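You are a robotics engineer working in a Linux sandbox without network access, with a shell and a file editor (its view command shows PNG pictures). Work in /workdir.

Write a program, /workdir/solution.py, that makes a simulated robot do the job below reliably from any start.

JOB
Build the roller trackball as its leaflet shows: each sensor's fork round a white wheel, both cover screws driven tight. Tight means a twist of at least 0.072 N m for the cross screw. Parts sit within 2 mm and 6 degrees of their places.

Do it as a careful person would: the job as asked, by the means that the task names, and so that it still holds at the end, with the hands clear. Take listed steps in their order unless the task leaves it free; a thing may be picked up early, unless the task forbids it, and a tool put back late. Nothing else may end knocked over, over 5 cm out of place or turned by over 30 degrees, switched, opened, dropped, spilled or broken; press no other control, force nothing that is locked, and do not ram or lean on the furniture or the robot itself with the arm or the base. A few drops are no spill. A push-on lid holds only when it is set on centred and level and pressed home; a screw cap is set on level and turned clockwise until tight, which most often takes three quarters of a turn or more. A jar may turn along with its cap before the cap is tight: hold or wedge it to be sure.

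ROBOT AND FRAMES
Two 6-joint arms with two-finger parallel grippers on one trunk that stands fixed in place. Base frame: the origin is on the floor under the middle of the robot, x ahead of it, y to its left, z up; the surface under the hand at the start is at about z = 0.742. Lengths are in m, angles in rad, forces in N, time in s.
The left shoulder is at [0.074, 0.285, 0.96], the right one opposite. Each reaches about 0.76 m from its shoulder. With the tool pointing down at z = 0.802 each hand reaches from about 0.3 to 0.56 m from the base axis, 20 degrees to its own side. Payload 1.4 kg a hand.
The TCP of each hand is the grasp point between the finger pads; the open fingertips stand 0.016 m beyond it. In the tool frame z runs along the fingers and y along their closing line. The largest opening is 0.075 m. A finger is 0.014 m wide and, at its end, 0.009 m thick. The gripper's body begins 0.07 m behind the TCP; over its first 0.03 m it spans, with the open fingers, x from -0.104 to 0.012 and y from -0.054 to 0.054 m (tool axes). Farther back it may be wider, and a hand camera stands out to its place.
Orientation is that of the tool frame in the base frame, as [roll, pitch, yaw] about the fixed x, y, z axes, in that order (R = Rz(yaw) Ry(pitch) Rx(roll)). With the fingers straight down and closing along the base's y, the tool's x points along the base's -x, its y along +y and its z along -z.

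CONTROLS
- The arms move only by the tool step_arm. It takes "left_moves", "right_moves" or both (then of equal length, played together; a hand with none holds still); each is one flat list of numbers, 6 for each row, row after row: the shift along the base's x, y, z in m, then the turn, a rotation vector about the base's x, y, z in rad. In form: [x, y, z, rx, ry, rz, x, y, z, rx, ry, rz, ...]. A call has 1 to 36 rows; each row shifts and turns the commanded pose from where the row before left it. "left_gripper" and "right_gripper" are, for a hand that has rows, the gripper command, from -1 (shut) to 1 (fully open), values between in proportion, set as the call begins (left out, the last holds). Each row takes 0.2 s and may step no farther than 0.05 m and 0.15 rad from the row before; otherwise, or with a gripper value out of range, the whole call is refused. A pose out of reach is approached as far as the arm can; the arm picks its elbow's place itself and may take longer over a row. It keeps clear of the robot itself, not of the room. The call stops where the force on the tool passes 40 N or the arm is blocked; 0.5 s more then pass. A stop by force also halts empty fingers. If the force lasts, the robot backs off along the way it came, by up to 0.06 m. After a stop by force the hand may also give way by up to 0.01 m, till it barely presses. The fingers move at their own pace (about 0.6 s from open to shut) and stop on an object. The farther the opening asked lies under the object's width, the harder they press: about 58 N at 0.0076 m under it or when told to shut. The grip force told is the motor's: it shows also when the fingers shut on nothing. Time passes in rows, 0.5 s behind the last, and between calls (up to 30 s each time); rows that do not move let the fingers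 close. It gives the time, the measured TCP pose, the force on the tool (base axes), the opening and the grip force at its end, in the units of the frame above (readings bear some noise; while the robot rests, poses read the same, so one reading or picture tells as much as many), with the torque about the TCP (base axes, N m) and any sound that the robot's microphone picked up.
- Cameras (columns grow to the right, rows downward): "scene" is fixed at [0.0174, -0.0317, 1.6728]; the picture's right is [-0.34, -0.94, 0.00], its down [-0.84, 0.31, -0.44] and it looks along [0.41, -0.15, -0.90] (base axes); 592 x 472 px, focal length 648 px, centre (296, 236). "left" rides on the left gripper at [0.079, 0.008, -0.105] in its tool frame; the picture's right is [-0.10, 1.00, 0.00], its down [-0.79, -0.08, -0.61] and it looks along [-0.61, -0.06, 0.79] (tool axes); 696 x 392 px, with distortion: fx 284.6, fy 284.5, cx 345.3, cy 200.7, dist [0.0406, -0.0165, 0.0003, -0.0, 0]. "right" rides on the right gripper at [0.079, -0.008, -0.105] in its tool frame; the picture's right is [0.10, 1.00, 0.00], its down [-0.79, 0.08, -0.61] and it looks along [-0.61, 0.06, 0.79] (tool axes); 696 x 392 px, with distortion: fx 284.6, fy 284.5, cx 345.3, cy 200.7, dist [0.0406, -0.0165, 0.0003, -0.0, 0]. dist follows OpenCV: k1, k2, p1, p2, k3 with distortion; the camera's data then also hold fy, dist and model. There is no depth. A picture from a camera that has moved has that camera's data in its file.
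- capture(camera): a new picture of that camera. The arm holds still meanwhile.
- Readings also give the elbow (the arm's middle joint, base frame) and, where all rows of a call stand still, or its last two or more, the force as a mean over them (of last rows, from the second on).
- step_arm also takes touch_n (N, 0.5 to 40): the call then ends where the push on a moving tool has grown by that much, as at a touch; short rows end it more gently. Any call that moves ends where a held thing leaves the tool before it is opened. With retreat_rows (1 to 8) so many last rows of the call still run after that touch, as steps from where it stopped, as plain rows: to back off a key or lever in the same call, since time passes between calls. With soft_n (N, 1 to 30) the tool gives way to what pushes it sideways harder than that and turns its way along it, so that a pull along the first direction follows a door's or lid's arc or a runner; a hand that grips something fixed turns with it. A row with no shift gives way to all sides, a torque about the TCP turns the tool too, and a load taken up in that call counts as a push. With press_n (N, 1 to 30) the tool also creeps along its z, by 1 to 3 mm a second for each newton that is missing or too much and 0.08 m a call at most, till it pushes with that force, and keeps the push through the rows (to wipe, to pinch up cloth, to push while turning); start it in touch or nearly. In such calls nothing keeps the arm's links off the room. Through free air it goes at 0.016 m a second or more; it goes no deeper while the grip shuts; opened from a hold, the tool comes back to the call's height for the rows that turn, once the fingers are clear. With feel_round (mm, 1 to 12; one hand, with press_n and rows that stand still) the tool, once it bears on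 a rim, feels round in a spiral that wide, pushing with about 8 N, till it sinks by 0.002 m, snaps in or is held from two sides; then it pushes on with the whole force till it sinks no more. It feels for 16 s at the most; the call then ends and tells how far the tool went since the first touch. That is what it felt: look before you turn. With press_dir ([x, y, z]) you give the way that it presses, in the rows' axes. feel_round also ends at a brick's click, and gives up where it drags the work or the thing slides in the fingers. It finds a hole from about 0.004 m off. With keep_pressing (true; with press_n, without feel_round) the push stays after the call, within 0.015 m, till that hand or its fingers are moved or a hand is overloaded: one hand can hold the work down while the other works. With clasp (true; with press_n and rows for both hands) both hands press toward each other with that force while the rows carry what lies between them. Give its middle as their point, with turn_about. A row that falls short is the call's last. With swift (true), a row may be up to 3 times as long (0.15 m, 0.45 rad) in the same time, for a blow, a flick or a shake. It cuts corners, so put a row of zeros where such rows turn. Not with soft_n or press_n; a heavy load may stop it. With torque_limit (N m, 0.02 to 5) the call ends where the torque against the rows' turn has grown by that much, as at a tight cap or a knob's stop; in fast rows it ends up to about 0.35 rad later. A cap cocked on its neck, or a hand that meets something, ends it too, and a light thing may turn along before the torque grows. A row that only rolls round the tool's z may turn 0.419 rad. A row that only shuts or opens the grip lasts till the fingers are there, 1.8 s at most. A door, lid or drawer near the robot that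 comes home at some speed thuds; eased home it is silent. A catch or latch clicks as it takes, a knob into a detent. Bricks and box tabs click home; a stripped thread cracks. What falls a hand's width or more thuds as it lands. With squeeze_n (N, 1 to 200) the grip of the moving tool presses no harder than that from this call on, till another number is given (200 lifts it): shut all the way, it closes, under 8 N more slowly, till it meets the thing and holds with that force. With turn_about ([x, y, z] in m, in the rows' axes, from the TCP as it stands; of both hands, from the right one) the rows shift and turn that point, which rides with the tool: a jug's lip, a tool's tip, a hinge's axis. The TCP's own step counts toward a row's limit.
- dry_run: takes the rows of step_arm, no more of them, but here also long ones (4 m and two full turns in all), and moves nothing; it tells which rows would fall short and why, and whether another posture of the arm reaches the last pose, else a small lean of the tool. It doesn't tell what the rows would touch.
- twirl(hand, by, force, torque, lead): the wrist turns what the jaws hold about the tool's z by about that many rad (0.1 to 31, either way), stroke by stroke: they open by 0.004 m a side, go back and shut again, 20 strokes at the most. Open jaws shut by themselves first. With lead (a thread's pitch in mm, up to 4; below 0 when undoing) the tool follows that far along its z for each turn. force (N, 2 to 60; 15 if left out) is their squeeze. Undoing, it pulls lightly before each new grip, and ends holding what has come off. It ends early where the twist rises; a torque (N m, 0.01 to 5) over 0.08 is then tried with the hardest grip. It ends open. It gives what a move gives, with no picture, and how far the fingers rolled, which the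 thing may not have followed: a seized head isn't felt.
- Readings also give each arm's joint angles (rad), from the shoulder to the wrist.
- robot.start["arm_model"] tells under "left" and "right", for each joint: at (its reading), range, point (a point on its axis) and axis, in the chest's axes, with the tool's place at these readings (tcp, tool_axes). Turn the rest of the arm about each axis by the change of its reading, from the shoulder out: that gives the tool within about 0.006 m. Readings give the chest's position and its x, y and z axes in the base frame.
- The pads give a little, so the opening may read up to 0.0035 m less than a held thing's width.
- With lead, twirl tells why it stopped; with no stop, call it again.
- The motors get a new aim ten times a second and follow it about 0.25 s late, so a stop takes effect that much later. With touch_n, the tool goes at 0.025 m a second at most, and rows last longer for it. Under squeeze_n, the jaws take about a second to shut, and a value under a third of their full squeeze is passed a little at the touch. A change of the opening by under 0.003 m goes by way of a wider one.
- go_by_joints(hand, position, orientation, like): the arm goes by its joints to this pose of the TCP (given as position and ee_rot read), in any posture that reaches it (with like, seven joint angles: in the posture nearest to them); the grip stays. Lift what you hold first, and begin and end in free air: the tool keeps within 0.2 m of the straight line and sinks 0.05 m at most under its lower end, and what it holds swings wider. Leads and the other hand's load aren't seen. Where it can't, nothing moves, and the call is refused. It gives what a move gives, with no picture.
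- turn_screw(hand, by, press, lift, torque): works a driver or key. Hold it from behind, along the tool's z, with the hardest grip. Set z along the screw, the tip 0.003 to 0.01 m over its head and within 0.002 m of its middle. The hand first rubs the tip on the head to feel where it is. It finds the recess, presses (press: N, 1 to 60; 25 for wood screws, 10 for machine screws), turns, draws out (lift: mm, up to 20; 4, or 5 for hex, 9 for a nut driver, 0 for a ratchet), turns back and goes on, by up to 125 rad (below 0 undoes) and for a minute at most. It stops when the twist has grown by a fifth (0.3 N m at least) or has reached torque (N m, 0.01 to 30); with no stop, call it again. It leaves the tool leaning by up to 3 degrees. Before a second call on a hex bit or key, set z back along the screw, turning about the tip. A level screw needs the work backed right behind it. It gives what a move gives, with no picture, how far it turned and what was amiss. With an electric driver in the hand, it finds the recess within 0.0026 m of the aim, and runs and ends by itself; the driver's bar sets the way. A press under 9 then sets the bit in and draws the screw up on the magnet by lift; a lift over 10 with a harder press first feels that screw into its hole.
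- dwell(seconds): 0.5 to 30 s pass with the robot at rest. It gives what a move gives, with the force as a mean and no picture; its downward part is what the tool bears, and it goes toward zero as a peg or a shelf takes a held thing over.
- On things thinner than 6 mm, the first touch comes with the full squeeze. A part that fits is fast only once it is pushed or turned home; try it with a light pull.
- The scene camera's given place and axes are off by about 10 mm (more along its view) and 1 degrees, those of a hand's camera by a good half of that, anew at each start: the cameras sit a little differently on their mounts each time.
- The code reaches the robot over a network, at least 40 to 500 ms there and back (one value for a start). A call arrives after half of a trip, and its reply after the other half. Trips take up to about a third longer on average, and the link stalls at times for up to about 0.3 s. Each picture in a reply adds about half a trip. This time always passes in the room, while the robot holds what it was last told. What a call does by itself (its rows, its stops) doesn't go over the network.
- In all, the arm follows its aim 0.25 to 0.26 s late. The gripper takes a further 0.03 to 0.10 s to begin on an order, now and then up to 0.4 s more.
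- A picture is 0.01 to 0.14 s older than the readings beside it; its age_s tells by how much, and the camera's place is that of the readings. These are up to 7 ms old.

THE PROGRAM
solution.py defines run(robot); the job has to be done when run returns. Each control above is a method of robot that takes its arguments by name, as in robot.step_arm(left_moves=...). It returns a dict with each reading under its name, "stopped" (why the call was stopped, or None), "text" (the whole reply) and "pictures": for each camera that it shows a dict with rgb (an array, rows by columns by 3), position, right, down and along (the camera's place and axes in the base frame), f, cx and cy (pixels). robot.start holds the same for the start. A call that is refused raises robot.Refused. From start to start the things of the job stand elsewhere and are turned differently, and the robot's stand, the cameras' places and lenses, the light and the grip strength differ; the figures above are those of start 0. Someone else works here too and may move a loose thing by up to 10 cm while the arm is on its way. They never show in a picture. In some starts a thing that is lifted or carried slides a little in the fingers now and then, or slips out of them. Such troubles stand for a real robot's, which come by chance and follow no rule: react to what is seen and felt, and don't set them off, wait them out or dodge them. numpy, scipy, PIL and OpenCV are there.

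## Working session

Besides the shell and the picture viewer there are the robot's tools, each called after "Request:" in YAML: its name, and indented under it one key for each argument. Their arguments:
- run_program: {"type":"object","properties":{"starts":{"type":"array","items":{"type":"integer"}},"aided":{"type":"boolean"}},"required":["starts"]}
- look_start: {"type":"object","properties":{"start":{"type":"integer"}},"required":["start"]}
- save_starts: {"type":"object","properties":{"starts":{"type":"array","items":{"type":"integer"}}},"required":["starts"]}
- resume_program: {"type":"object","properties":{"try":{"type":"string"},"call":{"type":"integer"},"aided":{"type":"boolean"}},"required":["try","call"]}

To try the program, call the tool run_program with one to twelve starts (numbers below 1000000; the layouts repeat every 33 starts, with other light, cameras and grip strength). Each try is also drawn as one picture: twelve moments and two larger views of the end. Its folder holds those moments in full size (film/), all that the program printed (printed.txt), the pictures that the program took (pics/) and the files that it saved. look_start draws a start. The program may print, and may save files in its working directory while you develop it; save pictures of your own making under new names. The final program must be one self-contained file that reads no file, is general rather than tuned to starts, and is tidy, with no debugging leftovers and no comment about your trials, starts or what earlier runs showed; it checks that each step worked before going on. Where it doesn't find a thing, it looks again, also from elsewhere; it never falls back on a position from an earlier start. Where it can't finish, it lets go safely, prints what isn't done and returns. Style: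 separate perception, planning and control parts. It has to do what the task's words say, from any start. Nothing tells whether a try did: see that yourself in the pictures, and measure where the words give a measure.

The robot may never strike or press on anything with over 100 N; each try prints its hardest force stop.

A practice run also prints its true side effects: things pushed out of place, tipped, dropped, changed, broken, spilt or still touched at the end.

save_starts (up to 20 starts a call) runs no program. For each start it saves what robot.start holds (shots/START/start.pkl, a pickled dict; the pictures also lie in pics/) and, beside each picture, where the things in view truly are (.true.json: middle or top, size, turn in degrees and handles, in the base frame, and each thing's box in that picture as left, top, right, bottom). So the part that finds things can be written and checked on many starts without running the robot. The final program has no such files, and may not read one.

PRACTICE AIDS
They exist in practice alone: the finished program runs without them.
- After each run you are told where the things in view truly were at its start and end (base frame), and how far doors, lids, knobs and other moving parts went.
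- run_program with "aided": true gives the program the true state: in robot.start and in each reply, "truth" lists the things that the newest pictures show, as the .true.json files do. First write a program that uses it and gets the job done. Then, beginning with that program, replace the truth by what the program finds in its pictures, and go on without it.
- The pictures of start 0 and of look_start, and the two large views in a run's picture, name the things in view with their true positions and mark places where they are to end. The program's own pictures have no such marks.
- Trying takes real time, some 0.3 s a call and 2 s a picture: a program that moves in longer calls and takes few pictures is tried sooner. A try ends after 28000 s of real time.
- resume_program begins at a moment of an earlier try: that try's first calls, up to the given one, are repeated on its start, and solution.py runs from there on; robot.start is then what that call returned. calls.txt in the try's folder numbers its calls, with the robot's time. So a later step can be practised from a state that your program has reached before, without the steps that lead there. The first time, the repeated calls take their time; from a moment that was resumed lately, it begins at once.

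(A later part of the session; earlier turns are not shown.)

```bash
cd /workdir; cat src/i_arm.py
```

```text
# ======================================================================================
# Control
# ======================================================================================

def eased(count):
    """Shares of a way, from just after its start to its end, that begin and end gently."""
    return (1 - np.cos(np.pi * np.arange(1, count + 1) / count)) / 2


class Arm:
    """Moves one soft arm: it leads each joint by its friction, and learns that friction as it goes."""

    STIFFNESS = np.array([80, 80, 80, 10, 10, 10])
    BANDS = np.array([9, 26.5, 16, 13.5, 15, 12.3]) * 1e-3
    CENTRES = np.array([0, -4, -2.5, -2, 0, 0]) * 1e-3
    SCATTER = np.array([2.0, 3.0, 3.5, 3.0, 2.0, 2.0]) * 1e-3
    WEIGHTS = {HOUSING: 6.9, COVER: 1.5, DRIVER: 1.0}

    def __init__(self, robot, world, name):
        self.robot, self.world, self.name = robot, world, name
        self.hand, self.chain = world.hands[name], world.hands[name].chain
        self.command = self.chain.tool_at(self.hand.read)
        self.adrift = False
        self.friction = np.c_[self.CENTRES, self.BANDS]
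        self.friction_spread = np.array([np.diag([3e-3, 0.2 * band]) ** 2 for band in self.BANDS])

    def call(self, control, **arguments):
        """Runs one of the robot's controls and takes in its readings."""
        try:
            reply = getattr(self.robot, control)(**arguments)
        except self.robot.Refused as refusal:
            raise Trouble(str(refusal)) from None
        for hand in self.world.hands.values():
            hand.note(reply)
        return reply

    def held(self):
        return next((thing for thing in self.world.things.values() if thing.carrier is self.hand), None)

    def let_drift(self):
        """Notes that the robot has moved the commanded pose by itself."""
        self.command, self.adrift = self.chain.tool_at(self.hand.read), True

    def send(self, commands, **options):
        """Commands a row of joint readings, as steps of the tool; the robot takes these to four decimals."""
        rows = []
        for goal in self.chain.tool_at(np.clip(commands, *self.chain.limits.T)):
            gap = gap_between(self.command, goal)
            for left in range(int(max(np.linalg.norm(gap[:3]) / 0.049, np.linalg.norm(gap[3:]) / 0.147)) + 1, 0, -1):
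                rows.append((gap_between(self.command, goal) / left).round(4))
                self.command = moved_by(self.command, rows[-1])
        for first in range(0, len(rows), 36):
            reply = self.call("step_arm", **{self.name + "_moves": np.concatenate(rows[first:first + 36]).tolist()}, **options)
            reason = reply["stopped"] or next((key for key in reply if "out of reach" in key), None)
            if reason:
                self.let_drift()
                raise Trouble(reason)

    def lead(self, path):
        """For a path of true joint angles: the commands, and at its end the readings, ways of moving and slack command."""
        at, reads = self.hand.read, self.hand.read_of(np.array(path))
        ways, commands = np.zeros(6), []
        for read, load, (centre, band) in zip(reads, self.bearing(reads), self.friction.T + self.loaded(reads)):
            moving = np.abs(read - at) > 4e-4
            ways, at = np.where(moving, np.sign(read - at), ways), np.where(moving, read, at)
            commands.append(at + centre + load + ways * band)
        return commands, at, ways, at + centre

    def pressing(self, force, joints, point=np.zeros(3)):
        """The lead that makes a point of the tool press down with a force, at one set of joint angles or many."""
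        tools, points, axes = self.chain.forward(joints)
        return -force * np.cross(axes, apply(tools, point[None]) - points)[..., 2] / self.STIFFNESS

    def follow(self, path, push=0.0, opening=None):
        """Takes the joints along a path of true angles, pushes down at its end, and leaves them slack."""
        commands, at, ways, slack = self.lead(path)
        load = self.bearing(at)
        if push:
            commands += [commands[-1] + share * (self.pressing(push, at) - load) for share in (0.5, 1)]
        self.send(commands + [commands[-1]] * 2 + [slack if push else slack + load], **self.jaws(opening))
        if not push and not self.adrift:
            self.learn(ways, at - self.hand.read)

    def bearing(self, reads):
        """The lead that each joint needs to bear the weight of the held thing."""
        thing = self.held()
        return self.pressing(-self.WEIGHTS.get(thing.shape, 0), reads, thing.frame[:3, 3]) if thing else np.zeros_like(reads)

    def loaded(self, reads):
        """How the arm's weight shifts and widens the friction of the shoulder and the elbow."""
        tools, points, axes = self.chain.forward(reads)
        masses = np.stack([points[:, 2], points[:, 3], tools[:, :3] @ [-0.03, 0, -0.1, 1]], 1)
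        loads = np.zeros((len(reads), 1, 6))
        for joint, usual in ((1, 0.8), (2, 0.4)):
            loads[:, 0, joint] = np.abs(np.cross(axes[:, joint, None], masses - points[:, joint, None])[..., 2] @ [1, 0.8, 1]) - usual
        return loads * [[-6e-3], [26e-3]]

    def learn(self, ways, lags):
        for joint in np.flatnonzero(ways):
            slope = np.array([1, ways[joint]])
            spread = self.friction_spread[joint] + np.diag([1.0e-3, 0.5e-3]) ** 2
            gain = spread @ slope / (slope @ spread @ slope + self.SCATTER[joint] ** 2)
            self.friction[joint] += gain * np.clip(lags[joint], -8e-3, 8e-3)
            self.friction_spread[joint] = spread - np.outer(gain, slope @ spread)
        usual, leeway = np.c_[self.CENTRES, self.BANDS], np.c_[2 * self.SCATTER, 0.4 * self.BANDS]
        self.friction = np.clip(self.friction, usual - leeway, usual + leeway)

    def jaws(self, opening):
        return {} if opening is None else {self.name + "_gripper": float(np.clip(opening / 0.0375 - 1, -1, 1))}

    def set_jaws(self, opening, **options):
        self.send([self.chain.solve(self.command)] * 2, **self.jaws(opening), **options)

    def grasp(self, grip):
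        """Shuts the jaws; they open again unless they meet the width of the grip."""
        self.set_jaws(0, squeeze_n=200)
        if -4.5 * MM < self.hand.opening - grip.width < 2 * MM:
            return True
        self.set_jaws(grip.opening)
        return False

    def swing(self, stations, opening=None):
        """Moves by the joints through some stations."""
        stations = np.array([self.hand.joints(), *stations])
        places = self.chain.tool_at(stations)[:, :3, 3]
        rows = np.maximum(np.linalg.norm(np.diff(places, axis=0), axis=1) / 0.026,
                          np.abs(np.diff(stations, axis=0)).max(1) / 0.085) + 0.1
        marks = np.r_[0, np.cumsum(rows)]
        shares = eased(int(marks[-1]) + 3) * marks[-1]
        self.follow(np.array([np.interp(shares, marks, column) for column in stations.T]).T, opening=opening)

    def line(self, goals, pace, start=None):
        """Joint angles along straight lines through some poses of the tool."""
        poses = [self.hand.where() if start is None else start]
        for goal in goals:
            gap = gap_between(poses[-1], goal)
            count = int(max(np.linalg.norm(gap[:3]) / pace, np.linalg.norm(gap[3:]) / (8 * pace))) + 2
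            poses += [moved_by(poses[-1], gap * share) for share in eased(count)]
        path = self.chain.solve(np.array(poses[1:]))
        if self.chain.leeway(self.hand.read_of(path)).min() < -0.02:
            raise Trouble(f"the {self.name} hand cannot reach that far")
        return list(path)

    def slide(self, *goals, pace=6 * MM, push=0.0):
        self.follow(self.line(goals, pace), push)

    def rise(self, height, pace=6 * MM):
        self.slide(shift(z=height) @ self.hand.where(), pace=pace)

    def resync(self):
        """Makes the commanded pose known again; the hand has to be in free air."""
        tool = self.chain.tool_at(self.hand.read)
        self.call("go_by_joints", hand=self.name, position=tool[:3, 3].tolist(),
                  orientation=Rotation.from_matrix(tool[:3, :3]).as_euler("xyz").tolist())
        self.command, self.adrift = tool, False
        self.set_jaws(None)

    def misfit(self, goal, point, size):
        """The weighted error at a point of the tool, and how each joint changes it."""
        tool, weights = self.hand.where(), np.array([1, 1, 1, 0.6 * size, 0.6 * size, size])
        slopes = adjoint(pose(-tool[:3, :3] @ point)) @ self.chain.jacobian(self.hand.joints())
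        return weights * gap_between(tool @ pose(point), goal @ pose(point)), weights[:, None] * slopes

    def trim(self, goal, point, size, tolerance, landing=False):
        """Works off a small error with as few joints as will do; for a landing the shoulder is left to finish it."""
        for patience in np.linspace(1, 2.4, 12):
            error, slopes = self.misfit(goal, point, size)
            if landing:
                along = np.outer(unit(slopes[:, 1]), unit(slopes[:, 1]))
                error, slopes = error - along @ error, slopes - 0.75 * along @ slopes
            if np.linalg.norm(error) < tolerance * patience:
                return
            steps = [np.linalg.lstsq(slopes * used, error, rcond=1e-3)[0]
                     for used in itertools.product((0, 1), (0,) if landing else (0, 1), *[(0, 1)] * 4) if any(used)]
            scatter = (0.6 * self.SCATTER * np.linalg.norm(slopes, axis=0)) ** 2
            step = min(steps, key=lambda step: np.sum((error - slopes @ step) ** 2) + scatter @ (np.abs(step) > 1e-9)
                       + (8 * MM) ** 2 * step @ step)
            self.follow([self.hand.joints() + step])

    def poised(self, goal, height):
        """The pose from which the shoulder alone brings the tool down by a height to a goal."""
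        joints = self.chain.solve(goal)
        joints[1] += height / self.chain.jacobian(joints)[2, 1]
        return self.chain.tool_at(joints)

    def dip(self, goal, point):
        """Joint angles by which the shoulder alone takes a point of the tool to its height at a goal."""
        error, slopes = self.misfit(goal, point, 0)
        return [self.hand.joints() + np.eye(6)[1] * share * error[2] / slopes[2, 1] for share in (*eased(5), 1)]

    def land(self, goal, point, depth, push):
        """Lowers the tool by the shoulder alone to the height of a goal, then straight on by a depth."""
        path = self.dip(goal, point)
        rim = self.chain.tool_at(path[-1])
        self.follow(path + self.line([shift(z=-depth) @ rim], 1.5 * MM, rim), push)

    def orbit(self, point, angles, pitch=0.0):
        """Joint angles that turn the tool about the line from its wrist to a point, and lower it as along a thread."""
        start, axis = self.hand.where() @ pose(point), unit(point - self.chain.wrist)
        return self.chain.solve(np.array([shift(z=-pitch * angle / (2 * np.pi)) @ start @ turn(*angle * axis) @ pose(-point)
                                          for angle in angles]))

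    def half_turn(self, point, force, pitch):
        """The commands that press a point of the tool down (three rows), then take the tool half a turn round it."""
        path = self.orbit(point, np.r_[0, 0, np.linspace(0, np.pi, 25)], pitch) + [0, 1e-3, 0, 0, 0, 0]
        return self.lead(path)[0] + self.pressing(force, path, point) * np.r_[0.5, np.ones(len(path) - 1)][:, None]

    def view(self):
        return View(self.hand, Picture(self.robot.capture(camera=self.name)["pictures"][self.name], self.hand.gain))
```

```bash
cd /workdir; cat src/j_handle.py
```

```text
def spiral(attempt, spacing):
    """Where to aim, beside the believed place, after some attempts that have missed."""
    return spacing * np.sqrt(attempt) * np.array([np.cos(2.4 * attempt), np.sin(2.4 * attempt), 0])


def is_seated(part, frame):
    """Whether a pose in the housing's frame is, near enough, that of a part's seat."""
    return np.linalg.norm(apply(frame, part.shape.corners) - apply(part.seat, part.shape.corners), axis=1).max() < 3 * MM


class Missing(Trouble):
    """A thing is not where it was believed to be."""

    def __init__(self, thing):
        super().__init__(f"the {thing.name} is not where it was expected")
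        thing.lost = True


class Handler:
    """The skills that the steps of the job are made of: looking, taking, fitting and laying down."""

    OUTLOOKS = dict(right=[(0.25, -0.34, 0.97, 0, -14), (0.33, -0.34, 0.97, 0, 0), (0.41, -0.34, 0.97, 0, 17),
                           (0.41, -0.13, 0.97, 0, 17), (0.33, -0.13, 0.96, 0, 0), (0.25, -0.13, 0.97, 0, -14)],
                    left=[(0.25, 0.12, 0.97, 0, -14), (0.33, 0.12, 0.96, 0, 0), (0.41, 0.12, 0.97, 0, 17)])
    PARKS = dict(left=tool_down(0.25, 0.42, 0.98, 20), right=tool_down(0.26, -0.34, 0.98))
    MEETING = flat(0.40, 0.07, 60 * DEG, 0.9) @ turn(y=25 * DEG) @ turn(x=-20 * DEG)
    RUN_UPS = dict(left=0.06, right=0.1)
    OFFERED = np.array([4 * MM, 4 * MM, 4 * MM, 1 * DEG, 1.5 * DEG, 1.5 * DEG])
    IN_JAWS = np.array([0.6 * MM, 0.15 * MM, 0.6 * MM, 0.4 * DEG, 0.6 * DEG, 0.4 * DEG])
    SLIPPED = np.array([3 * MM, 0.3 * MM, 3 * MM, 1 * DEG, 5 * DEG, 1 * DEG])
    COCKED = np.array([0.6 * MM, 0.3 * MM, 0.6 * MM, 10 * DEG, 4 * DEG, 0.4 * DEG])
    IN_SEAT = np.array([1.2 * MM, 1.2 * MM, 1.0 * MM, 1.5 * DEG, 1.5 * DEG, 2 * DEG])

    def __init__(self, robot):
        self.world = World(robot.start)
        self.things = self.world.things
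        self.survey = Survey(self.world)
        self.planner = Planner(self.world, self.survey)
        self.arms = {name: Arm(robot, self.world, name) for name in HANDS}
        self.surveys = 0

    def travel(self, arm, goal, opening=None):
        """Takes a hand to a pose by a clear way."""
        arm.swing(self.planner.way(arm.hand, arm.chain.solve(goal)), opening)

    def regain(self, arm):
        """After a trouble: notes whether the hand has lost its load, and brings it into free air."""
        thing = arm.held()
        if thing and arm.hand.opening < 0.55 * thing.grip.width:
            thing.hand_over(None)
            thing.lost = True
        if arm.adrift or arm.hand.where()[2, 3] < TABLE + 0.07:
            arm.swing([self.planner.lifted(arm.hand, arm.hand.joints(), 0.05)])
        if arm.adrift:
            arm.resync()

    def park(self, arm):
        if np.linalg.norm(gap_between(arm.hand.where(), self.PARKS[arm.name])[:3]) > 0.04:
            self.travel(arm, self.PARKS[arm.name], None if arm.held() else 0.075)

    def use(self, hand):
        """The arm of a hand, once the other arm is out of its way."""
        self.park(self.arms[self.world.other(hand).name])
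        return self.arms[hand.name]

    def look_around(self):
        """Surveys the table with both hand cameras, from other places each time."""
        views, (aside, swivel) = [], [(0, 0), (0.04, 20), (0.02, -20)][self.surveys % 3]
        self.surveys += 1
        for name, outlooks in self.OUTLOOKS.items():
            arm = self.use(self.world.hands[name])
            for x, y, z, yaw, pitch in outlooks:
                goal = arm.chain.tool_at(arm.hand.true_of(arm.chain.solve(tool_down(x, y + aside, z, yaw + swivel, pitch))))
                self.travel(arm, goal, None if arm.held() else 0.075)
                views.append(arm.view())
        self.survey.take_in(views)

    def look(self, arm, wanted=None):
        """Takes a picture and learns from the large things that it shows, and last from a wanted thing on the table."""
        view = arm.view()
        self.world.age(view)
        for thing in self.survey.landmarks():
            if thing is not wanted and not thing.lost and view.shows(apply(thing.where(), thing.shape.points)).mean() > 0.45:
                self.world.observe(view, thing, least=0.53)
        if wanted:
            self.world.observe(view, wanted, least=0.4, plenty=200)
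        return view

    def locate(self, arm, thing, insist=True):
        """Looks at a thing that lies on the table or on another thing; a glinting screw is placed by what bears it."""
        view = self.look(arm, thing.root())
        if thing.root() not in view.seen and insist:
            raise Missing(thing.root())
        if thing.carrier and thing.shape is not SCREW and not self.world.inspect(view, thing, self.IN_SEAT) and insist:
            raise Missing(thing)

    def check_held(self, view, thing, fresh=False):
        """Measures how a thing sits in the jaws, and returns whether it shows; once that is known, only a clear slip counts."""
        pivot, believed = inverse(thing.frame) @ spot(0, 0, 11), inverse(view.camera()) @ thing.where()
        firm, loose = (adjoint(pivot) @ np.diag(spread ** 2) @ adjoint(pivot).T
                       for spread in (self.IN_JAWS, self.COCKED if thing.shape is SCREW else self.SLIPPED))
        if thing.shape is SCREW:
            fit = max((self.world.match(view, thing, loose, believed @ pivot @ turn(x=sideways * DEG, y=forward * DEG) @ inverse(pivot))
                       for sideways in (0, -6, 6, -12, 12, -18, 18) for forward in (0, -10, 10)), key=lambda fit: fit.count)
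        else:
            near, far = self.world.match(view, thing, firm), self.world.match(view, thing, loose)
            fit = far if far.count > 1.35 * near.count and far.share > 0.5 else near
        fit = fit if fit.share > 0.3 else Fit(believed)
        step = step_of(inverse(believed) @ fit.frame)
        if fresh or step @ fit.information @ step > 80:
            # A single camera tells poorly how far away a small thing is.
            depth = np.r_[unit(inverse(fit.frame)[:3, 3]) * 2 * MM, 0, 0, 0]
            thing.correct(step)
            self.world.enrol(thing, np.linalg.inv(np.linalg.inv(loose) + fit.information / 4) + np.outer(depth, depth))
        return fit.share > 0

    def take(self, hand, thing, grip, lift=Planner.HOVER):
        """Picks a thing up, and checks that it is in the hand."""
        if thing.carrier is hand:
            return
        arm, carrier = self.use(hand), thing.carrier
        if carrier is None:
            self.world.loosen(thing, [1 * MM, 1 * MM, 0, 0, 0, 0.5 * DEG])
        self.travel(arm, shift(z=Planner.HOVER) @ thing.where() @ grip.frame, grip.opening)
        self.locate(arm, thing)
        arm.slide(shift(z=14 * MM) @ thing.where() @ grip.frame, thing.where() @ grip.frame)
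        self.locate(arm, thing, insist=False)
        arm.trim(thing.where() @ grip.frame, np.array([0, 0, 11 * MM]), 20 * MM, 0.35 * MM if thing.shape is SCREW else 0.6 * MM)
        if not arm.grasp(grip):
            arm.rise(Planner.HOVER)
            grip.cost += 2
            raise Missing(thing)
        if carrier:
            self.world.loosen(thing.root(), [1 * MM, 1 * MM, 0, 0, 0, 0.5 * DEG])
        start = hand.where()
        thing.hold(hand, grip, thing.where())
        self.world.enrol(thing, self.IN_JAWS)
        arm.slide(shift(z=8 * MM) @ start, shift(z=lift) @ start)
        if thing.shape is not SCREW and not self.check_held(arm.view(), thing, fresh=True):
            arm.slide(shift(z=6 * MM) @ start, start, pace=3 * MM)
            self.release(arm, thing, carrier)
            grip.cost += 4
            raise Trouble(f"the {thing.name} did not sit in the hand as expected")

    def release(self, arm, thing, carrier):
        """Opens the jaws and lifts the hand off a thing."""
        arm.set_jaws(thing.grip.opening)
        if carrier is None:
            thing.frame, thing.carrier = levelled(thing.where(), LYING_DRIVER if thing.shape is DRIVER else np.eye(4)), None
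            self.world.set_down(thing, 2 * MM)
        else:
            thing.hand_over(carrier)
        arm.slide(shift(z=14 * MM) @ arm.hand.where(), shift(z=Planner.HOVER) @ arm.hand.where())

    def lay_down(self, thing, place, lift=Planner.HOVER):
        """Sets a held thing down on the table, and looks where it has come to lie."""
        arm = self.use(thing.carrier)
        self.travel(arm, shift(z=lift) @ place @ inverse(thing.frame))
        self.check_held(self.look(arm), thing)
        goal = place @ inverse(thing.frame)
        arm.slide(shift(z=4 * MM) @ goal)
        arm.slide(shift(z=-1 * MM) @ goal, pace=1.5 * MM, push=1.0)
        self.release(arm, thing, None)
        self.locate(arm, thing)

    def watchers(self, arm, tip, drop):
        """An arm that holds a thing over the housing, and the other arm if that can be brought to watch from the side."""
        helper = self.arms[self.world.other(arm.hand).name]
        for tool in itertools.islice(self.planner.side_views(arm.held(), tip, drop), 0, 12, 3):
            try:
                stations = self.planner.way(helper.hand, helper.chain.solve(tool))
            except Trouble:
                continue
            helper.swing(stations, 0.075)
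            return [arm, helper]
        return [arm]

    def watch_housing(self, arms):
        """Pictures of the housing from some arms; one of them has to show it."""
        housing = self.things["housing"]
        views = [self.look(arm, housing) for arm in arms]
        if not any(housing in view.seen for view in views):
            raise Missing(housing)
        return views

    def align(self, arms, fresh):
        """Measures where the thing that the first of some arms holds is over the housing."""
        thing, (own, *others) = arms[0].held(), self.watch_housing(arms)
        if fresh or thing.shape is not SCREW:
            self.check_held(own, thing, fresh)
        for view in others:
            self.world.cross_check(view, thing)

    def insert(self, thing, seat, rim, hover, lean):
        """Lowers a held part from a height into its seat in the housing; past the seat's rim it leans to its back."""
        arm, housing = self.use(thing.carrier), self.things["housing"]
        size, depth = np.ptp(thing.shape.corners, axis=0)[:2].max() / 2, min(rim + 0.5 * MM, 4.5 * MM)
        lean = lean * (housing.where() @ seat)[:3, 1]

        def goal(height, aside=0.0):
            return pose(height * UP + aside) @ housing.where() @ seat @ inverse(thing.frame)

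        def tip():
            return apply(thing.frame, [0, 0, thing.shape.corners[:, 2].min()])

        def above_seat():
            return (inverse(housing.where() @ seat) @ thing.where())[2, 3]

        self.travel(arm, goal(hover))
        arms = self.watchers(arm, tip(), hover)
        for attempt in range(7):
            self.align(arms, fresh=True)
            aside = spiral(attempt, 0.55 * MM) - 0.2 * lean
            arm.slide(goal(rim + 8 * MM), arm.poised(goal(rim, aside), 3.5 * MM))
            self.align(arms, fresh=False)
            arm.trim(goal(rim, aside), tip(), size, 0.35 * MM, landing=True)
            arm.land(goal(rim, aside), tip(), depth, 1.0)
            self.world.loosen(housing, [0.7 * MM, 0.7 * MM, 0, 0, 0, 0.5 * DEG])
            if above_seat() < max(rim - 0.45 * depth, 2.3 * MM):
                leaning = pose(lean) @ arm.hand.where()
                arm.slide(leaning, shift(z=-above_seat() - 1 * MM) @ leaning, pace=2 * MM, push=4.0)
                if above_seat() < max(0.25 * rim, 2 * MM):
                    self.release(arm, thing, housing)
                    thing.frame = thing.seat = seat
                    return self.check_seats(arms, [thing])
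            arm.rise(hover - above_seat())
        raise Trouble(f"the {thing.name} does not go into its seat")

    def check_seats(self, arms, parts):
        """Looks whether some parts sit in their seats."""
        views = self.watch_housing(arms)
        for part in parts:
            looks = [(self.world.match(view, part, self.IN_SEAT / 2), self.world.match(view, part, self.IN_SEAT * 3), view) for view in views]
            near, far, view = max(looks, key=lambda look: look[1].count)
            frame = inverse(part.carrier.where()) @ view.camera() @ far.frame
            if far.count > 1.35 * near.count and far.share > 0.5 and not is_seated(part, frame):
                part.frame, part.seat = frame, None
                raise Trouble(f"the {part.name} is not in its seat")
            if max(look[0].share for look in looks) < 0.33 and part.shape is not SCREW:
                raise Missing(part)

    def pass_over(self, thing, grip):
        """Hands a thing from one hand to the other in the air."""
        giver = self.use(thing.carrier)
        taker = self.arms[self.world.other(giver.hand).name]
        self.travel(giver, self.MEETING @ inverse(thing.frame))
        self.check_held(giver.view(), thing)
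        offered = Thing(thing.name, thing.shape, thing.where())
        self.world.enrol(offered, self.OFFERED)

        def approach(distance):
            return offered.where() @ grip.frame @ shift(z=-distance)

        self.travel(taker, approach(self.RUN_UPS[taker.name]), grip.opening)
        for distance in (0.45 * self.RUN_UPS[taker.name], 0, None):
            view = taker.view()
            self.world.age(view)
            if not self.world.observe(view, offered, least=0.35):
                taker.slide(approach(self.RUN_UPS[taker.name]))
                raise Trouble(f"the {taker.name} hand does not see the {thing.name} where it is offered")
            if distance is not None:
                taker.slide(approach(distance + 8 * MM), approach(distance))
        taker.trim(approach(0), np.zeros(3), 60 * MM, 1 * MM)
        if not taker.grasp(grip):
            taker.slide(approach(self.RUN_UPS[taker.name]))
            raise Trouble(f"the jaws did not close on the {thing.name} as expected")
        giver.set_jaws(thing.grip.opening)
        thing.hold(taker.hand, grip, offered.where())
        giver.slide(giver.hand.where() @ shift(z=-self.RUN_UPS[giver.name]))
        self.park(giver)
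        self.check_held(taker.view(), thing, fresh=True)


class Screwing:
    """Drives one screw with the held screwdriver, half a turn at a stroke, until the wrist's roll lags behind its command."""

    RECESS, PITCH, PRESS = 2.8 * MM, 0.8 * MM, 7.0
    RISING_LAG, TIGHT_LAG = 0.03, 0.044
    SEATED = 48.1 * MM

    def __init__(self, handler, screw):
        self.handler, self.screw, self.driver = handler, screw, handler.things["screwdriver"]
        self.arm = handler.use(self.driver.carrier)
        self.misses = 0

    def tip(self):
        return apply(self.driver.frame, DRIVER_TIP)

    def offset(self):
        """Where the tip is, from the bottom of the screw's recess."""
        return apply(self.driver.where(), DRIVER_TIP) - self.screw.where()[:3, 3] + self.RECESS * UP

    def goal(self, height):
        """The tool's pose at the start of a stroke, with the tip at a height over the screw's head."""
        place = self.screw.where()[:3, 3] + spiral(self.misses, 0.7 * MM) + height * UP
        return self.handler.planner.driving(self.arm.hand, self.tip(), place)

    def run(self):
        arm, handler = self.arm, self.handler
        handler.travel(arm, self.goal(0.02))
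        arms = handler.watchers(arm, self.tip(), 0.02)
        handler.align(arms, fresh=True)
        arm.slide(arm.poised(self.goal(0), 4 * MM))
        handler.align(arms, fresh=False)
        handler.use(arm.hand)
        for stroke in range(40):
            if stroke:
                handler.check_held(handler.look(arm, self.screw.carrier) if self.misses else arm.view(), self.driver)
            arm.trim(self.goal(-0.5 * MM), self.tip(), 0.02, 0.6 * MM, landing=True)
            tight = self.stroke()
            if tight or self.misses > 11:
                break
            self.go_back()
        arm.rise(0.02)
        if not tight:
            raise Trouble(f"the {self.screw.name} does not come tight")

    def stroke(self):
        """Sets the bit in, turns it and learns where the recess is; returns whether the screw came tight."""
        arm, screw = self.arm, self.screw
        arm.send(arm.lead(arm.dip(self.goal(-self.RECESS - 0.5 * MM), self.tip()))[0])
        commands = arm.half_turn(self.tip(), self.PRESS, self.PITCH)
        arm.send(commands[:3])
        start, done, lag = self.offset(), 3, 0.0

        def on_head():
            offset = self.offset()
            return offset[2] > -2.2 * MM and np.linalg.norm(start[:2]) < 3.5 * MM and np.linalg.norm((offset - start)[:2]) < 8 * MM

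        while done < len(commands) and lag < self.TIGHT_LAG and on_head():
            rows = commands[done:done + (4 if lag < self.RISING_LAG else 1)]
            arm.send([*rows, rows[-1]])
            done, lag = done + len(rows), rows[-1][5] - arm.hand.read[5]
        depth, engaged = self.offset()[2], on_head() and self.offset()[2] < 1.2 * MM
        if on_head():
            sunk = (depth - self.RECESS * (not engaged) - self.PITCH / 2) / 2
            screw.frame = shift(z=max(sunk, self.SEATED - 1.5 * MM - screw.frame[2, 3])) @ screw.frame
        if engaged and start[2] < 1.5 * MM:
            screw.frame, self.misses = pose(0.6 * (start * [1, 1, 0]) @ screw.carrier.where()[:3, :3]) @ screw.frame, 0
        self.misses += not engaged
        arm.follow([arm.hand.joints()])
        return engaged and lag >= self.TIGHT_LAG and screw.frame[2, 3] < self.SEATED + 2 * MM

    def go_back(self):
        """Draws the bit out and turns it back."""
        arm = self.arm
        if self.misses:
            arm.rise(self.RECESS + 6 * MM - self.offset()[2])
        else:
            arm.follow(arm.dip(self.goal(4 * MM), self.tip()))
        angle = arm.chain.solve(self.goal(0))[5] - arm.hand.joints()[5]
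        path = list(arm.orbit(self.tip(), np.linspace(0, angle, int(abs(angle) / 0.14) + 2)))
        if self.misses:
            path += arm.line([arm.poised(self.goal(0), 4 * MM)], 6 * MM, arm.chain.tool_at(path[-1]))
        arm.follow(path)
```

```bash
cd /workdir; cat src/k_job.py; cat dev/harness.py
```

```text
class Job(Handler):
    """The steps of the leaflet."""

    # For each kind of part: the heights over its seat at which it meets the rim and from which it comes, and its lean.
    ENTRIES = {ENCODER: (3.2, 30, 0), IDLER: (3.2, 30, 0), SENSOR: (10.4, 35, 2), BALL: (1.5, 45, 0), COVER: (3.2, 55, 0),
               SCREW: (10.8, 40, 0)}
    SEATS = {ENCODER: ENCODER_SEATS, IDLER: [IDLER_SEAT], SENSOR: SENSOR_SEATS, BALL: [BALL_SEAT], COVER: [COVER_SEAT],
             SCREW: SCREW_SEATS}
    HOUSING_LIFT = 0.02

    def __init__(self, robot):
        super().__init__(robot)
        for name, shape in (("housing", HOUSING), ("cover", COVER), ("rest", LOADED_REST), ("screwdriver", DRIVER),
                            ("ball", BALL), ("sensor 1", SENSOR), ("sensor 2", SENSOR)):
            self.things[name] = Thing(name, shape)
        self.driver_place = self.driver_grip = None

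    def steps(self):
        return [("find the parts", self.find_parts),
                ("place the housing", self.place_housing),
                ("fit the encoder rollers", lambda: self.fit_all(ENCODER)),
                ("fit the idler roller", lambda: self.fit_all(ENCODER, IDLER)),
                ("fit the sensors", self.fit_sensors),
                ("set the ball in", lambda: self.fit_all(BALL)),
                ("put the cover on", self.close),
                ("put the screws in", lambda: self.fit_all(SCREW)),
                ("drive the screws tight", self.drive_screws),
                ("put the screwdriver back", self.return_driver),
                ("take the hands clear", self.withdraw)]

    def attempt(self, name, step):
        """Runs a step, again after each trouble; returns whether it was done."""
        for count in range(6):
            try:
                if count:
                    self.recover()
                step()
                return True
            except Trouble as trouble:
                print(f"{name}: {trouble}")
        return False

    def recover(self):
        """Brings the hands into free air, and finds again what is no longer where it was."""
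        for arm in 2 * list(self.arms.values()):
            self.regain(arm)
        self.find_parts()

    def of_kind(self, shape):
        return [thing for thing in self.things.values() if thing.shape is shape]

    def lost(self):
        return [thing for thing in self.things.values() if thing.lost]

    def find_parts(self):
        """Finds the things whose places are not known."""
        if not self.lost():
            return
        self.look_around()
        for rest in self.of_kind(LOADED_REST) if not self.things["rest"].lost else ():
            rest.shape = REST
            for name, shape, frame in zip(("encoder roller 1", "encoder roller 2", "idler roller", "screw 1", "screw 2"),
                                          (ENCODER, ENCODER, IDLER, SCREW, SCREW), ROLLER_RESTS + SCREW_RESTS):
                self.things[name] = Thing(name, shape, frame, rest)
        if not any(thing.lost for thing in self.survey.landmarks()):
            self.survey.chart()
            self.find_small(BALL, self.survey.blobs(RED, 0.03, (1100, 3200)))
            self.find_small(SENSOR, self.survey.blobs(GREEN, 0.022, (50, 800)))
            self.survey.chart()
        if self.lost():
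            raise Trouble("cannot find the " + " and the ".join(thing.name for thing in self.lost()))

    def find_small(self, shape, places):
        """Takes a close look at some places until the lost things of a kind are found."""
        for place in places[:7]:
            thing = next((thing for thing in self.lost() if thing.shape is shape), None)
            if thing is None:
                return
            if any(np.linalg.norm((known.where()[:3, 3] - place)[:2]) < 15 * MM for known in self.world.present()):
                continue
            try:
                hand, tool = self.planner.vantage(place)
            except Trouble:
                continue
            arm = self.use(hand)
            self.travel(arm, tool, 0.075)
            view = self.look(arm)
            fit = self.survey.identify(view, shape, place, [shift(z=0.03 * (shape is BALL))])
            if fit.share > 0.55:
                frame = view.camera() @ fit.frame
                thing.carrier, thing.seat, thing.frame = None, None, pose(frame[:3, 3]) if shape is BALL else levelled(frame)
                self.world.set_down(thing)
                self.world.observe(view, thing)

    def place_housing(self):
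        """Turns and shifts the housing, where that brings its seats within easier reach."""
        housing = self.things["housing"]
        groups = [(self.of_kind(shape), self.SEATS[shape]) for shape in (ENCODER, IDLER, SENSOR)]
        for _ in range(3):
            poses, costs = self.planner.stations(housing, groups)
            cost, hand, grip, index = self.planner.transfer(housing, poses, costs)
            if cost + 5 > costs[0] and housing.carrier is None:
                return
            self.take(self.feasible((cost, hand), housing)[1], housing, grip, self.HOUSING_LIFT)
            self.lay_down(housing, poses[index], self.HOUSING_LIFT)
            if costs[index] < costs.min() + 5:
                return

    def fit_all(self, *shapes):
        for shape in shapes:
            while any(part.seat is None for part in self.of_kind(shape)):
                self.fit_one_of(shape)

    def fit_one_of(self, shape):
        """Brings one of the loose parts of a kind to one of the empty seats."""
        housing, kind = self.things["housing"], self.of_kind(shape)
        parts = [part for part in kind if part.seat is None]
        seats = [seat for seat in self.SEATS[shape] if not any(
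            part.seat is not None and np.allclose(part.seat[:3, 3], seat[:3, 3]) for part in kind)]
        rim, hover, lean = np.array(self.ENTRIES[shape]) * MM
        turns = np.array(symmetries_of(shape))

        def plan(part, seat):
            return self.planner.transfer(part, housing.where() @ seat @ turns, lift=hover)

        costs = np.array([[min(plan(part, seat)[0], 30) for seat in seats] for part in parts])
        order = min(itertools.permutations(range(len(seats))), key=lambda order: costs[range(len(parts)), order].sum())
        first = min(range(len(parts)), key=lambda k: (not isinstance(parts[k].carrier, Hand), costs[k, order[k]]))
        part, seat = parts[first], seats[order[first]]
        if shape is SENSOR and costs[first, order[first]] > 9:
            self.regrip(part, housing.where() @ seat)
        _, hand, grip, _ = self.feasible(plan(part, seat), part)
        self.take(hand, part, grip)
        self.insert(part, seat @ turns[self.feasible(plan(part, seat), part)[3]], rim, hover, lean)

    def fit_sensors(self):
        """Fits the sensors, and looks over all that the ball and the cover will hide."""
        self.fit_all(ENCODER, IDLER, SENSOR)
        housing = self.things["housing"]
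        hand, tool = self.planner.vantage(apply(housing.where(), 0.04 * UP))
        arm = self.use(hand)
        self.travel(arm, tool, 0.075)
        self.check_seats([arm], [part for part in self.things.values() if part.carrier is housing])

    def close(self):
        """Puts the cover on; from then on the housing and all that is in it count as one thing."""
        self.fit_all(COVER)
        housing = self.things["housing"]
        for part in [part for part in self.things.values() if part.carrier is housing]:
            del self.things[part.name]
        housing.shape = CLOSED

    def drive_screws(self):
        """The left hand picks the screwdriver up, and the right hand takes it over from behind and turns it."""
        driver = self.things["screwdriver"]
        if driver.carrier is None:
            self.driver_place = driver.where()
            _, hand, self.driver_grip, _ = self.feasible(self.planner.transfer(driver, [self.MEETING], lift=0, hands=["left"]), driver)
            self.take(hand, driver, self.driver_grip)
        if driver.carrier.name == "left":
            self.pass_over(driver, DRIVING_GRIP)
        for screw in self.of_kind(SCREW):
            if not screw.tight:
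                Screwing(self, screw).run()
                screw.tight = True

    def return_driver(self):
        driver = self.things["screwdriver"]
        if driver.carrier.name == "right":
            self.pass_over(driver, self.driver_grip)
        self.lay_down(driver, self.driver_place)

    def withdraw(self):
        for arm in self.arms.values():
            self.park(arm)

    @staticmethod
    def feasible(plan, thing):
        if not np.isfinite(plan[0]):
            raise Trouble(f"there is no room or reach to move the {thing.name}")
        return plan

    def regrip(self, part, seat):
        """Stands a part down where it can be taken by a grip that suits its seat."""
        poses, onward = self.planner.relay(part, seat)
        _, hand, grip, index = self.feasible(self.planner.transfer(part, poses, onward), part)
        self.take(hand, part, grip)
        self.lay_down(part, poses[index])


"""Dev wrapper: logs replies and fits, checkpoints each step, resumes from a checkpoint."""
import sys,pickle,time,traceback,io,numpy as np,os,cv2
def dump(g,obj,f):
    shapes={id(v):k for k,v in g.items() if isinstance(v,g['Shape'])}
    class P(pickle.Pickler):
        def persistent_id(s,o):
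            if isinstance(o,g['Shape']) and id(o) in shapes: return 'g:'+shapes[id(o)]
            if isinstance(o,type) and g.get(o.__name__) is o and o.__module__==g['Shape'].__module__: return 'g:'+o.__name__
            if isinstance(o,Tap): return 'robot'
            if isinstance(o,(g['View'],g['Picture'])): return 'none'
    P(f,protocol=4).dump(obj)
def load(g,f,robot=None):
    class U(pickle.Unpickler):
        def persistent_load(s,k): return robot if k=='robot' else None if k=='none' else g[k[2:]]
    job=U(f).load()
    if hasattr(job,'survey'):
        st=pickle.load(open('/workdir/shots/0/start.pkl','rb'))
        for n,h in job.world.hands.items(): h.first_picture=g['Picture'](st['pictures'][n])
    if hasattr(job,'survey') and not hasattr(job,'surveys'):   # a checkpoint from before run 038
        job.surveys=1;S=job.survey;C=g['CHART']
        S.wall=C.places((0,np.median(S.bare[slice(*C.cells([(0.3,0),(0.5,0)])[0])].argmax(1))))[1]
        if 'driver' in job.things: job.things['screwdriver']=job.things.pop('driver');job.things['screwdriver'].name='screwdriver'
        for t in job.things.values():
            t.lost=getattr(t,'lost',False)
            if t.carrier is job.things.get('housing'): t.seat=t.frame
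    return job
class Tap:
    def __init__(s,robot,calls=0): s.robot=robot;s.start=robot.start;s.Refused=robot.Refused;s.calls=calls;s.log=[];s.pics=0;s.t=0
    def __getattr__(s,n):
        def f(**k):
            r=getattr(s.robot,n)(**k);s.calls+=1;s.t=r.get('time',s.t)
            kept=r
            if n=='capture':
                s.pics+=1;os.makedirs('cap',exist_ok=True);kept=dict(r,pictures={})
                for cam,p in r['pictures'].items():
                    f=os.path.abspath(f'cap/{s.calls}.png');cv2.imwrite(f,p['rgb'][...,::-1]);kept['pictures'][cam]=dict(p,rgb=f'cap/{s.calls}.png')
            s.log.append((s.calls,n,k,kept))
            if n=='dry_run':
                if 'fall short' in r['text']: say(f"  #{s.calls} DRY "+r['text'][:r['text'].find('row')]+r['text'][r['text'].find('('):][:70])
            elif any('out of reach' in x for x in r): say(f"#{s.calls} SHORT",[r[x] for x in r if 'out of reach' in x])
            elif n not in('capture','step_arm') or r.get('stopped'): say(f"#{s.calls} {n}: {r.get('stopped')} "+str({a:b for a,b in r.items() if not a.startswith(('left_','right_','chest')) and a not in('text','pictures','stopped','truth')})[:500])
            return r
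        return f
OUT=[]
def say(*a): OUT.append(' '.join(map(str,a)));open('trace.txt','a').write(OUT[-1]+'\n')
def watch(g,tap,fits):
    np.set_printoptions(precision=1,suppress=True,linewidth=200);MM=1e-3;DEG=np.pi/180
    def six(v): return '['+' '.join(f'{x:.1f}' for x in v/np.array([MM]*3+[DEG]*3))+']'
    g['six']=six;g['say']=say
    def pr(*a):
        say(f'!! #{tap.calls}',*a);print(f'#{tap.calls}',*a)
        if sys.exc_info()[0]: say('   in '+' > '.join(f.name for f in traceback.extract_tb(sys.exc_info()[2])[1:] if f.name not in('f','<lambda>')))
    g['print']=pr
    W=g['World'];A=g['Arm'];H=g['Handler']
    def wrap(C,n,after,before=None):
        o=getattr(C,n);o=getattr(o,'orig',o)
        def f(*a,**k):
            b=before(*a,**k) if before else None
            try: r=o(*a,**k)
            except Exception:
                if n in('check_held','check_seats'): after(None,b,*a,**k)
                raise
            after(r,b,*a,**k);return r
        f.orig=o;setattr(C,n,f)
    last={};recent=[]
    def m(r,b,s,view,thing,spread,start=None):
        recent.append(r);back=g['inverse'](view.camera());last.update(fit=r,guess=back@thing.where(),bodies=s.bodies(view,thing),up=back[:3,2],spread=spread)
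    wrap(W,'match',m)
    def note(kind):
        def f(r,b,s,view,thing,*a,**k):
            F=last['fit'];c=getattr(view,'call',0)
            say(f"  #{c} {kind} {thing.name} {'ok' if r else 'FAIL'} {F.share:.2f} n{F.count:.0f} {six(g['step_of'](g['inverse'](last['guess'])@F.frame))}")
            keep(view,thing,F.frame)
        return f
    def keep(view,thing,frame):
            fits.append(dict(call=getattr(view,'call',0),name=thing.name,shape=thing.shape,frame=frame,guess=last['guess'],spread=last['spread'],up=last['up'],bodies=[(x if x.materials[0]!='finger' else ('jaws',float(np.abs(x.pieces[0][0][:,1]).min()*2+.1)),y) for x,y in last['bodies']],gain=view.hand.gain,hand=view.hand.name))
    def side(r,b,s,view,thing):
        d=g['step_of'](g['inverse'](b[1])@g['inverse'](s.things['housing'].where())@thing.where())
        say(f"  #{view.call} SIDE {thing.name} {'ok' if r else 'FAIL'} in tool {six(g['step_of'](b[2]@thing.frame@g['inverse'](b[0])@g['inverse'](b[2])))} vs housing {six(d)}")
    wrap(W,'cross_check',side,lambda s,view,thing:(thing.frame,g['inverse'](s.things['housing'].where())@thing.where(),g['spot'](0,0,-11)))
    def seats(r,b,s,arms,parts):
        n=2*len(arms)*len(parts);say('  seats '+' '.join(p.name for p in parts)+': '+' | '.join(f'{x.share:.2f} n{x.count:.0f}' for x in recent[-n:]))
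    wrap(H,'check_seats',seats)
    wrap(W,'observe',note('obs'));wrap(W,'inspect',note('ins'))
    def held(r,b,s,view,thing,*a,**k):
        d=g['step_of'](b[1]@thing.frame@g['inverse'](b[0])@g['inverse'](b[1]));say(f"  #{view.call} held {thing.name} "+' | '.join(f'{x.share:.2f} n{x.count:.0f}' for x in (recent[-2:] if thing.shape is not g['SCREW'] else [max(recent[-21:],key=lambda f:f.count)]))+(f' -> {six(d)}' if np.abs(d).max()>1e-9 else ''));keep(view,thing,g['inverse'](view.camera())@thing.where())
    wrap(H,'check_held',held,lambda s,view,thing,*a,**k:(thing.frame,g['spot'](0,0,-11)))
    wrap(A,'view',lambda r,b,s:setattr(r,'call',tap.calls))
    def fo(r,b,s,path,push=0.,opening=None):
        e=g['gap_between'](s.chain.tool_at(path[-1]),s.hand.where());say(f"  #{tap.calls} {s.name[0]} move{len(path)}{' push' if push else ''} err {six(e)} at {s.hand.where()[:3,3]/MM}")
    wrap(A,'follow',fo)
    wrap(A,'set_jaws',lambda r,b,s,o,**k:say(f"  #{tap.calls} jaws {o} -> {s.hand.opening/MM:.1f} {tap.log[-1][3].get(s.name+'_finger_force')}N"))
    def rel(s,arm,thing,carrier): 
        if carrier is not None: say(f"  release {thing.name} at {six(g['step_of'](g['inverse'](carrier.where())@thing.where()))}")
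    wrap(H,'release',lambda *a,**k:0,rel)
    wrap(H,'take',lambda *a,**k:0,lambda s,hand,thing,grip,*a,**k:say(f"  take {thing.name} {hand.name} tool z {(thing.where()@grip.frame)[:3,2].round(2).tolist()} x {(thing.where()@grip.frame)[:3,0].round(2).tolist()}"))
    S=g['Screwing']
    def st(r,b,s):
        L=[x for x in tap.log if x[0]>b[0]];T=[t for t in L[-1][3].get('truth',[]) if 'screw' in t['name'] and 'driver' not in t['name']]
        say(f"  #{tap.calls} STROKE {r} aimed {b[1]/MM} "+' '.join(sent[b[2]:])+f" head {s.screw.frame[:3,3]/MM} open {s.arm.hand.opening/MM:.1f} "+str([(t['centre'][2],t['yaw']) for t in T]))
        cur.clear()
    sent=[];cur=[]
    wrap(S,'stroke',st,lambda s:(cur.append(s),(tap.calls,s.offset(),len(sent)))[1])
    wrap(A,'send',lambda r,b,s,c,**k:sent.append(f"{(c[-1][5]-s.hand.read[5])*1e3:.0f}"+str(cur[0].offset()/MM).replace('  ',' ')) if cur else 0)
    wrap(g['Survey'],'identify',lambda r,b,s,view,shape,place,*a:say(f'  #{view.call} identify {place/MM} {r.share:.2f} n{r.count:.0f}'))
def run(g,robot,resume=None,stop=99,extra=None,skip=()):
    t0=time.time();fits=[];first=0;i=-1;name=''
    if resume:
        calls=int(os.path.basename(resume).split('_')[2][:-4]);first=int(os.path.basename(resume).split('_')[1])
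        tap=Tap(robot,calls);job=load(g,open(resume,'rb'),tap);job.survey.views=[]
    else: tap=Tap(robot);job=g['Job'](tap)
    watch(g,tap,fits)
    try:
        for i,(name,step) in enumerate(job.steps()):
            if i<first or i in skip: continue
            with open(f'ck_{i}_{tap.calls}.pkl','wb') as f: dump(g,job,f)
            if i>=stop: break
            say(f'== {i} {name} (call {tap.calls}, t {tap.t:.0f}, real {time.time()-t0:.0f})')
            if not job.attempt(name,step): raise RuntimeError('gave up')
        else:
            with open(f'ck_{max(i+1,first)}_{tap.calls}.pkl','wb') as f: dump(g,job,f)
        if extra: exec(open(extra).read(),dict(g,job=job,tap=tap))
        print(f'reached the end: {tap.calls} calls, {tap.pics} pictures, t {tap.t:.0f}, real {time.time()-t0:.0f}')
    except Exception as e:
        say(traceback.format_exc());print('FAILED in',i,name,repr(e)[:200],'call',tap.calls)
    finally:
        with open('end.pkl','wb') as f: dump(g,job,f)
        with open('fits.pkl','wb') as f: dump(g,fits,f)
        pickle.dump(([{k:v for k,v in tap.start.items()}],tap.log),open('log.pkl','wb'))
```

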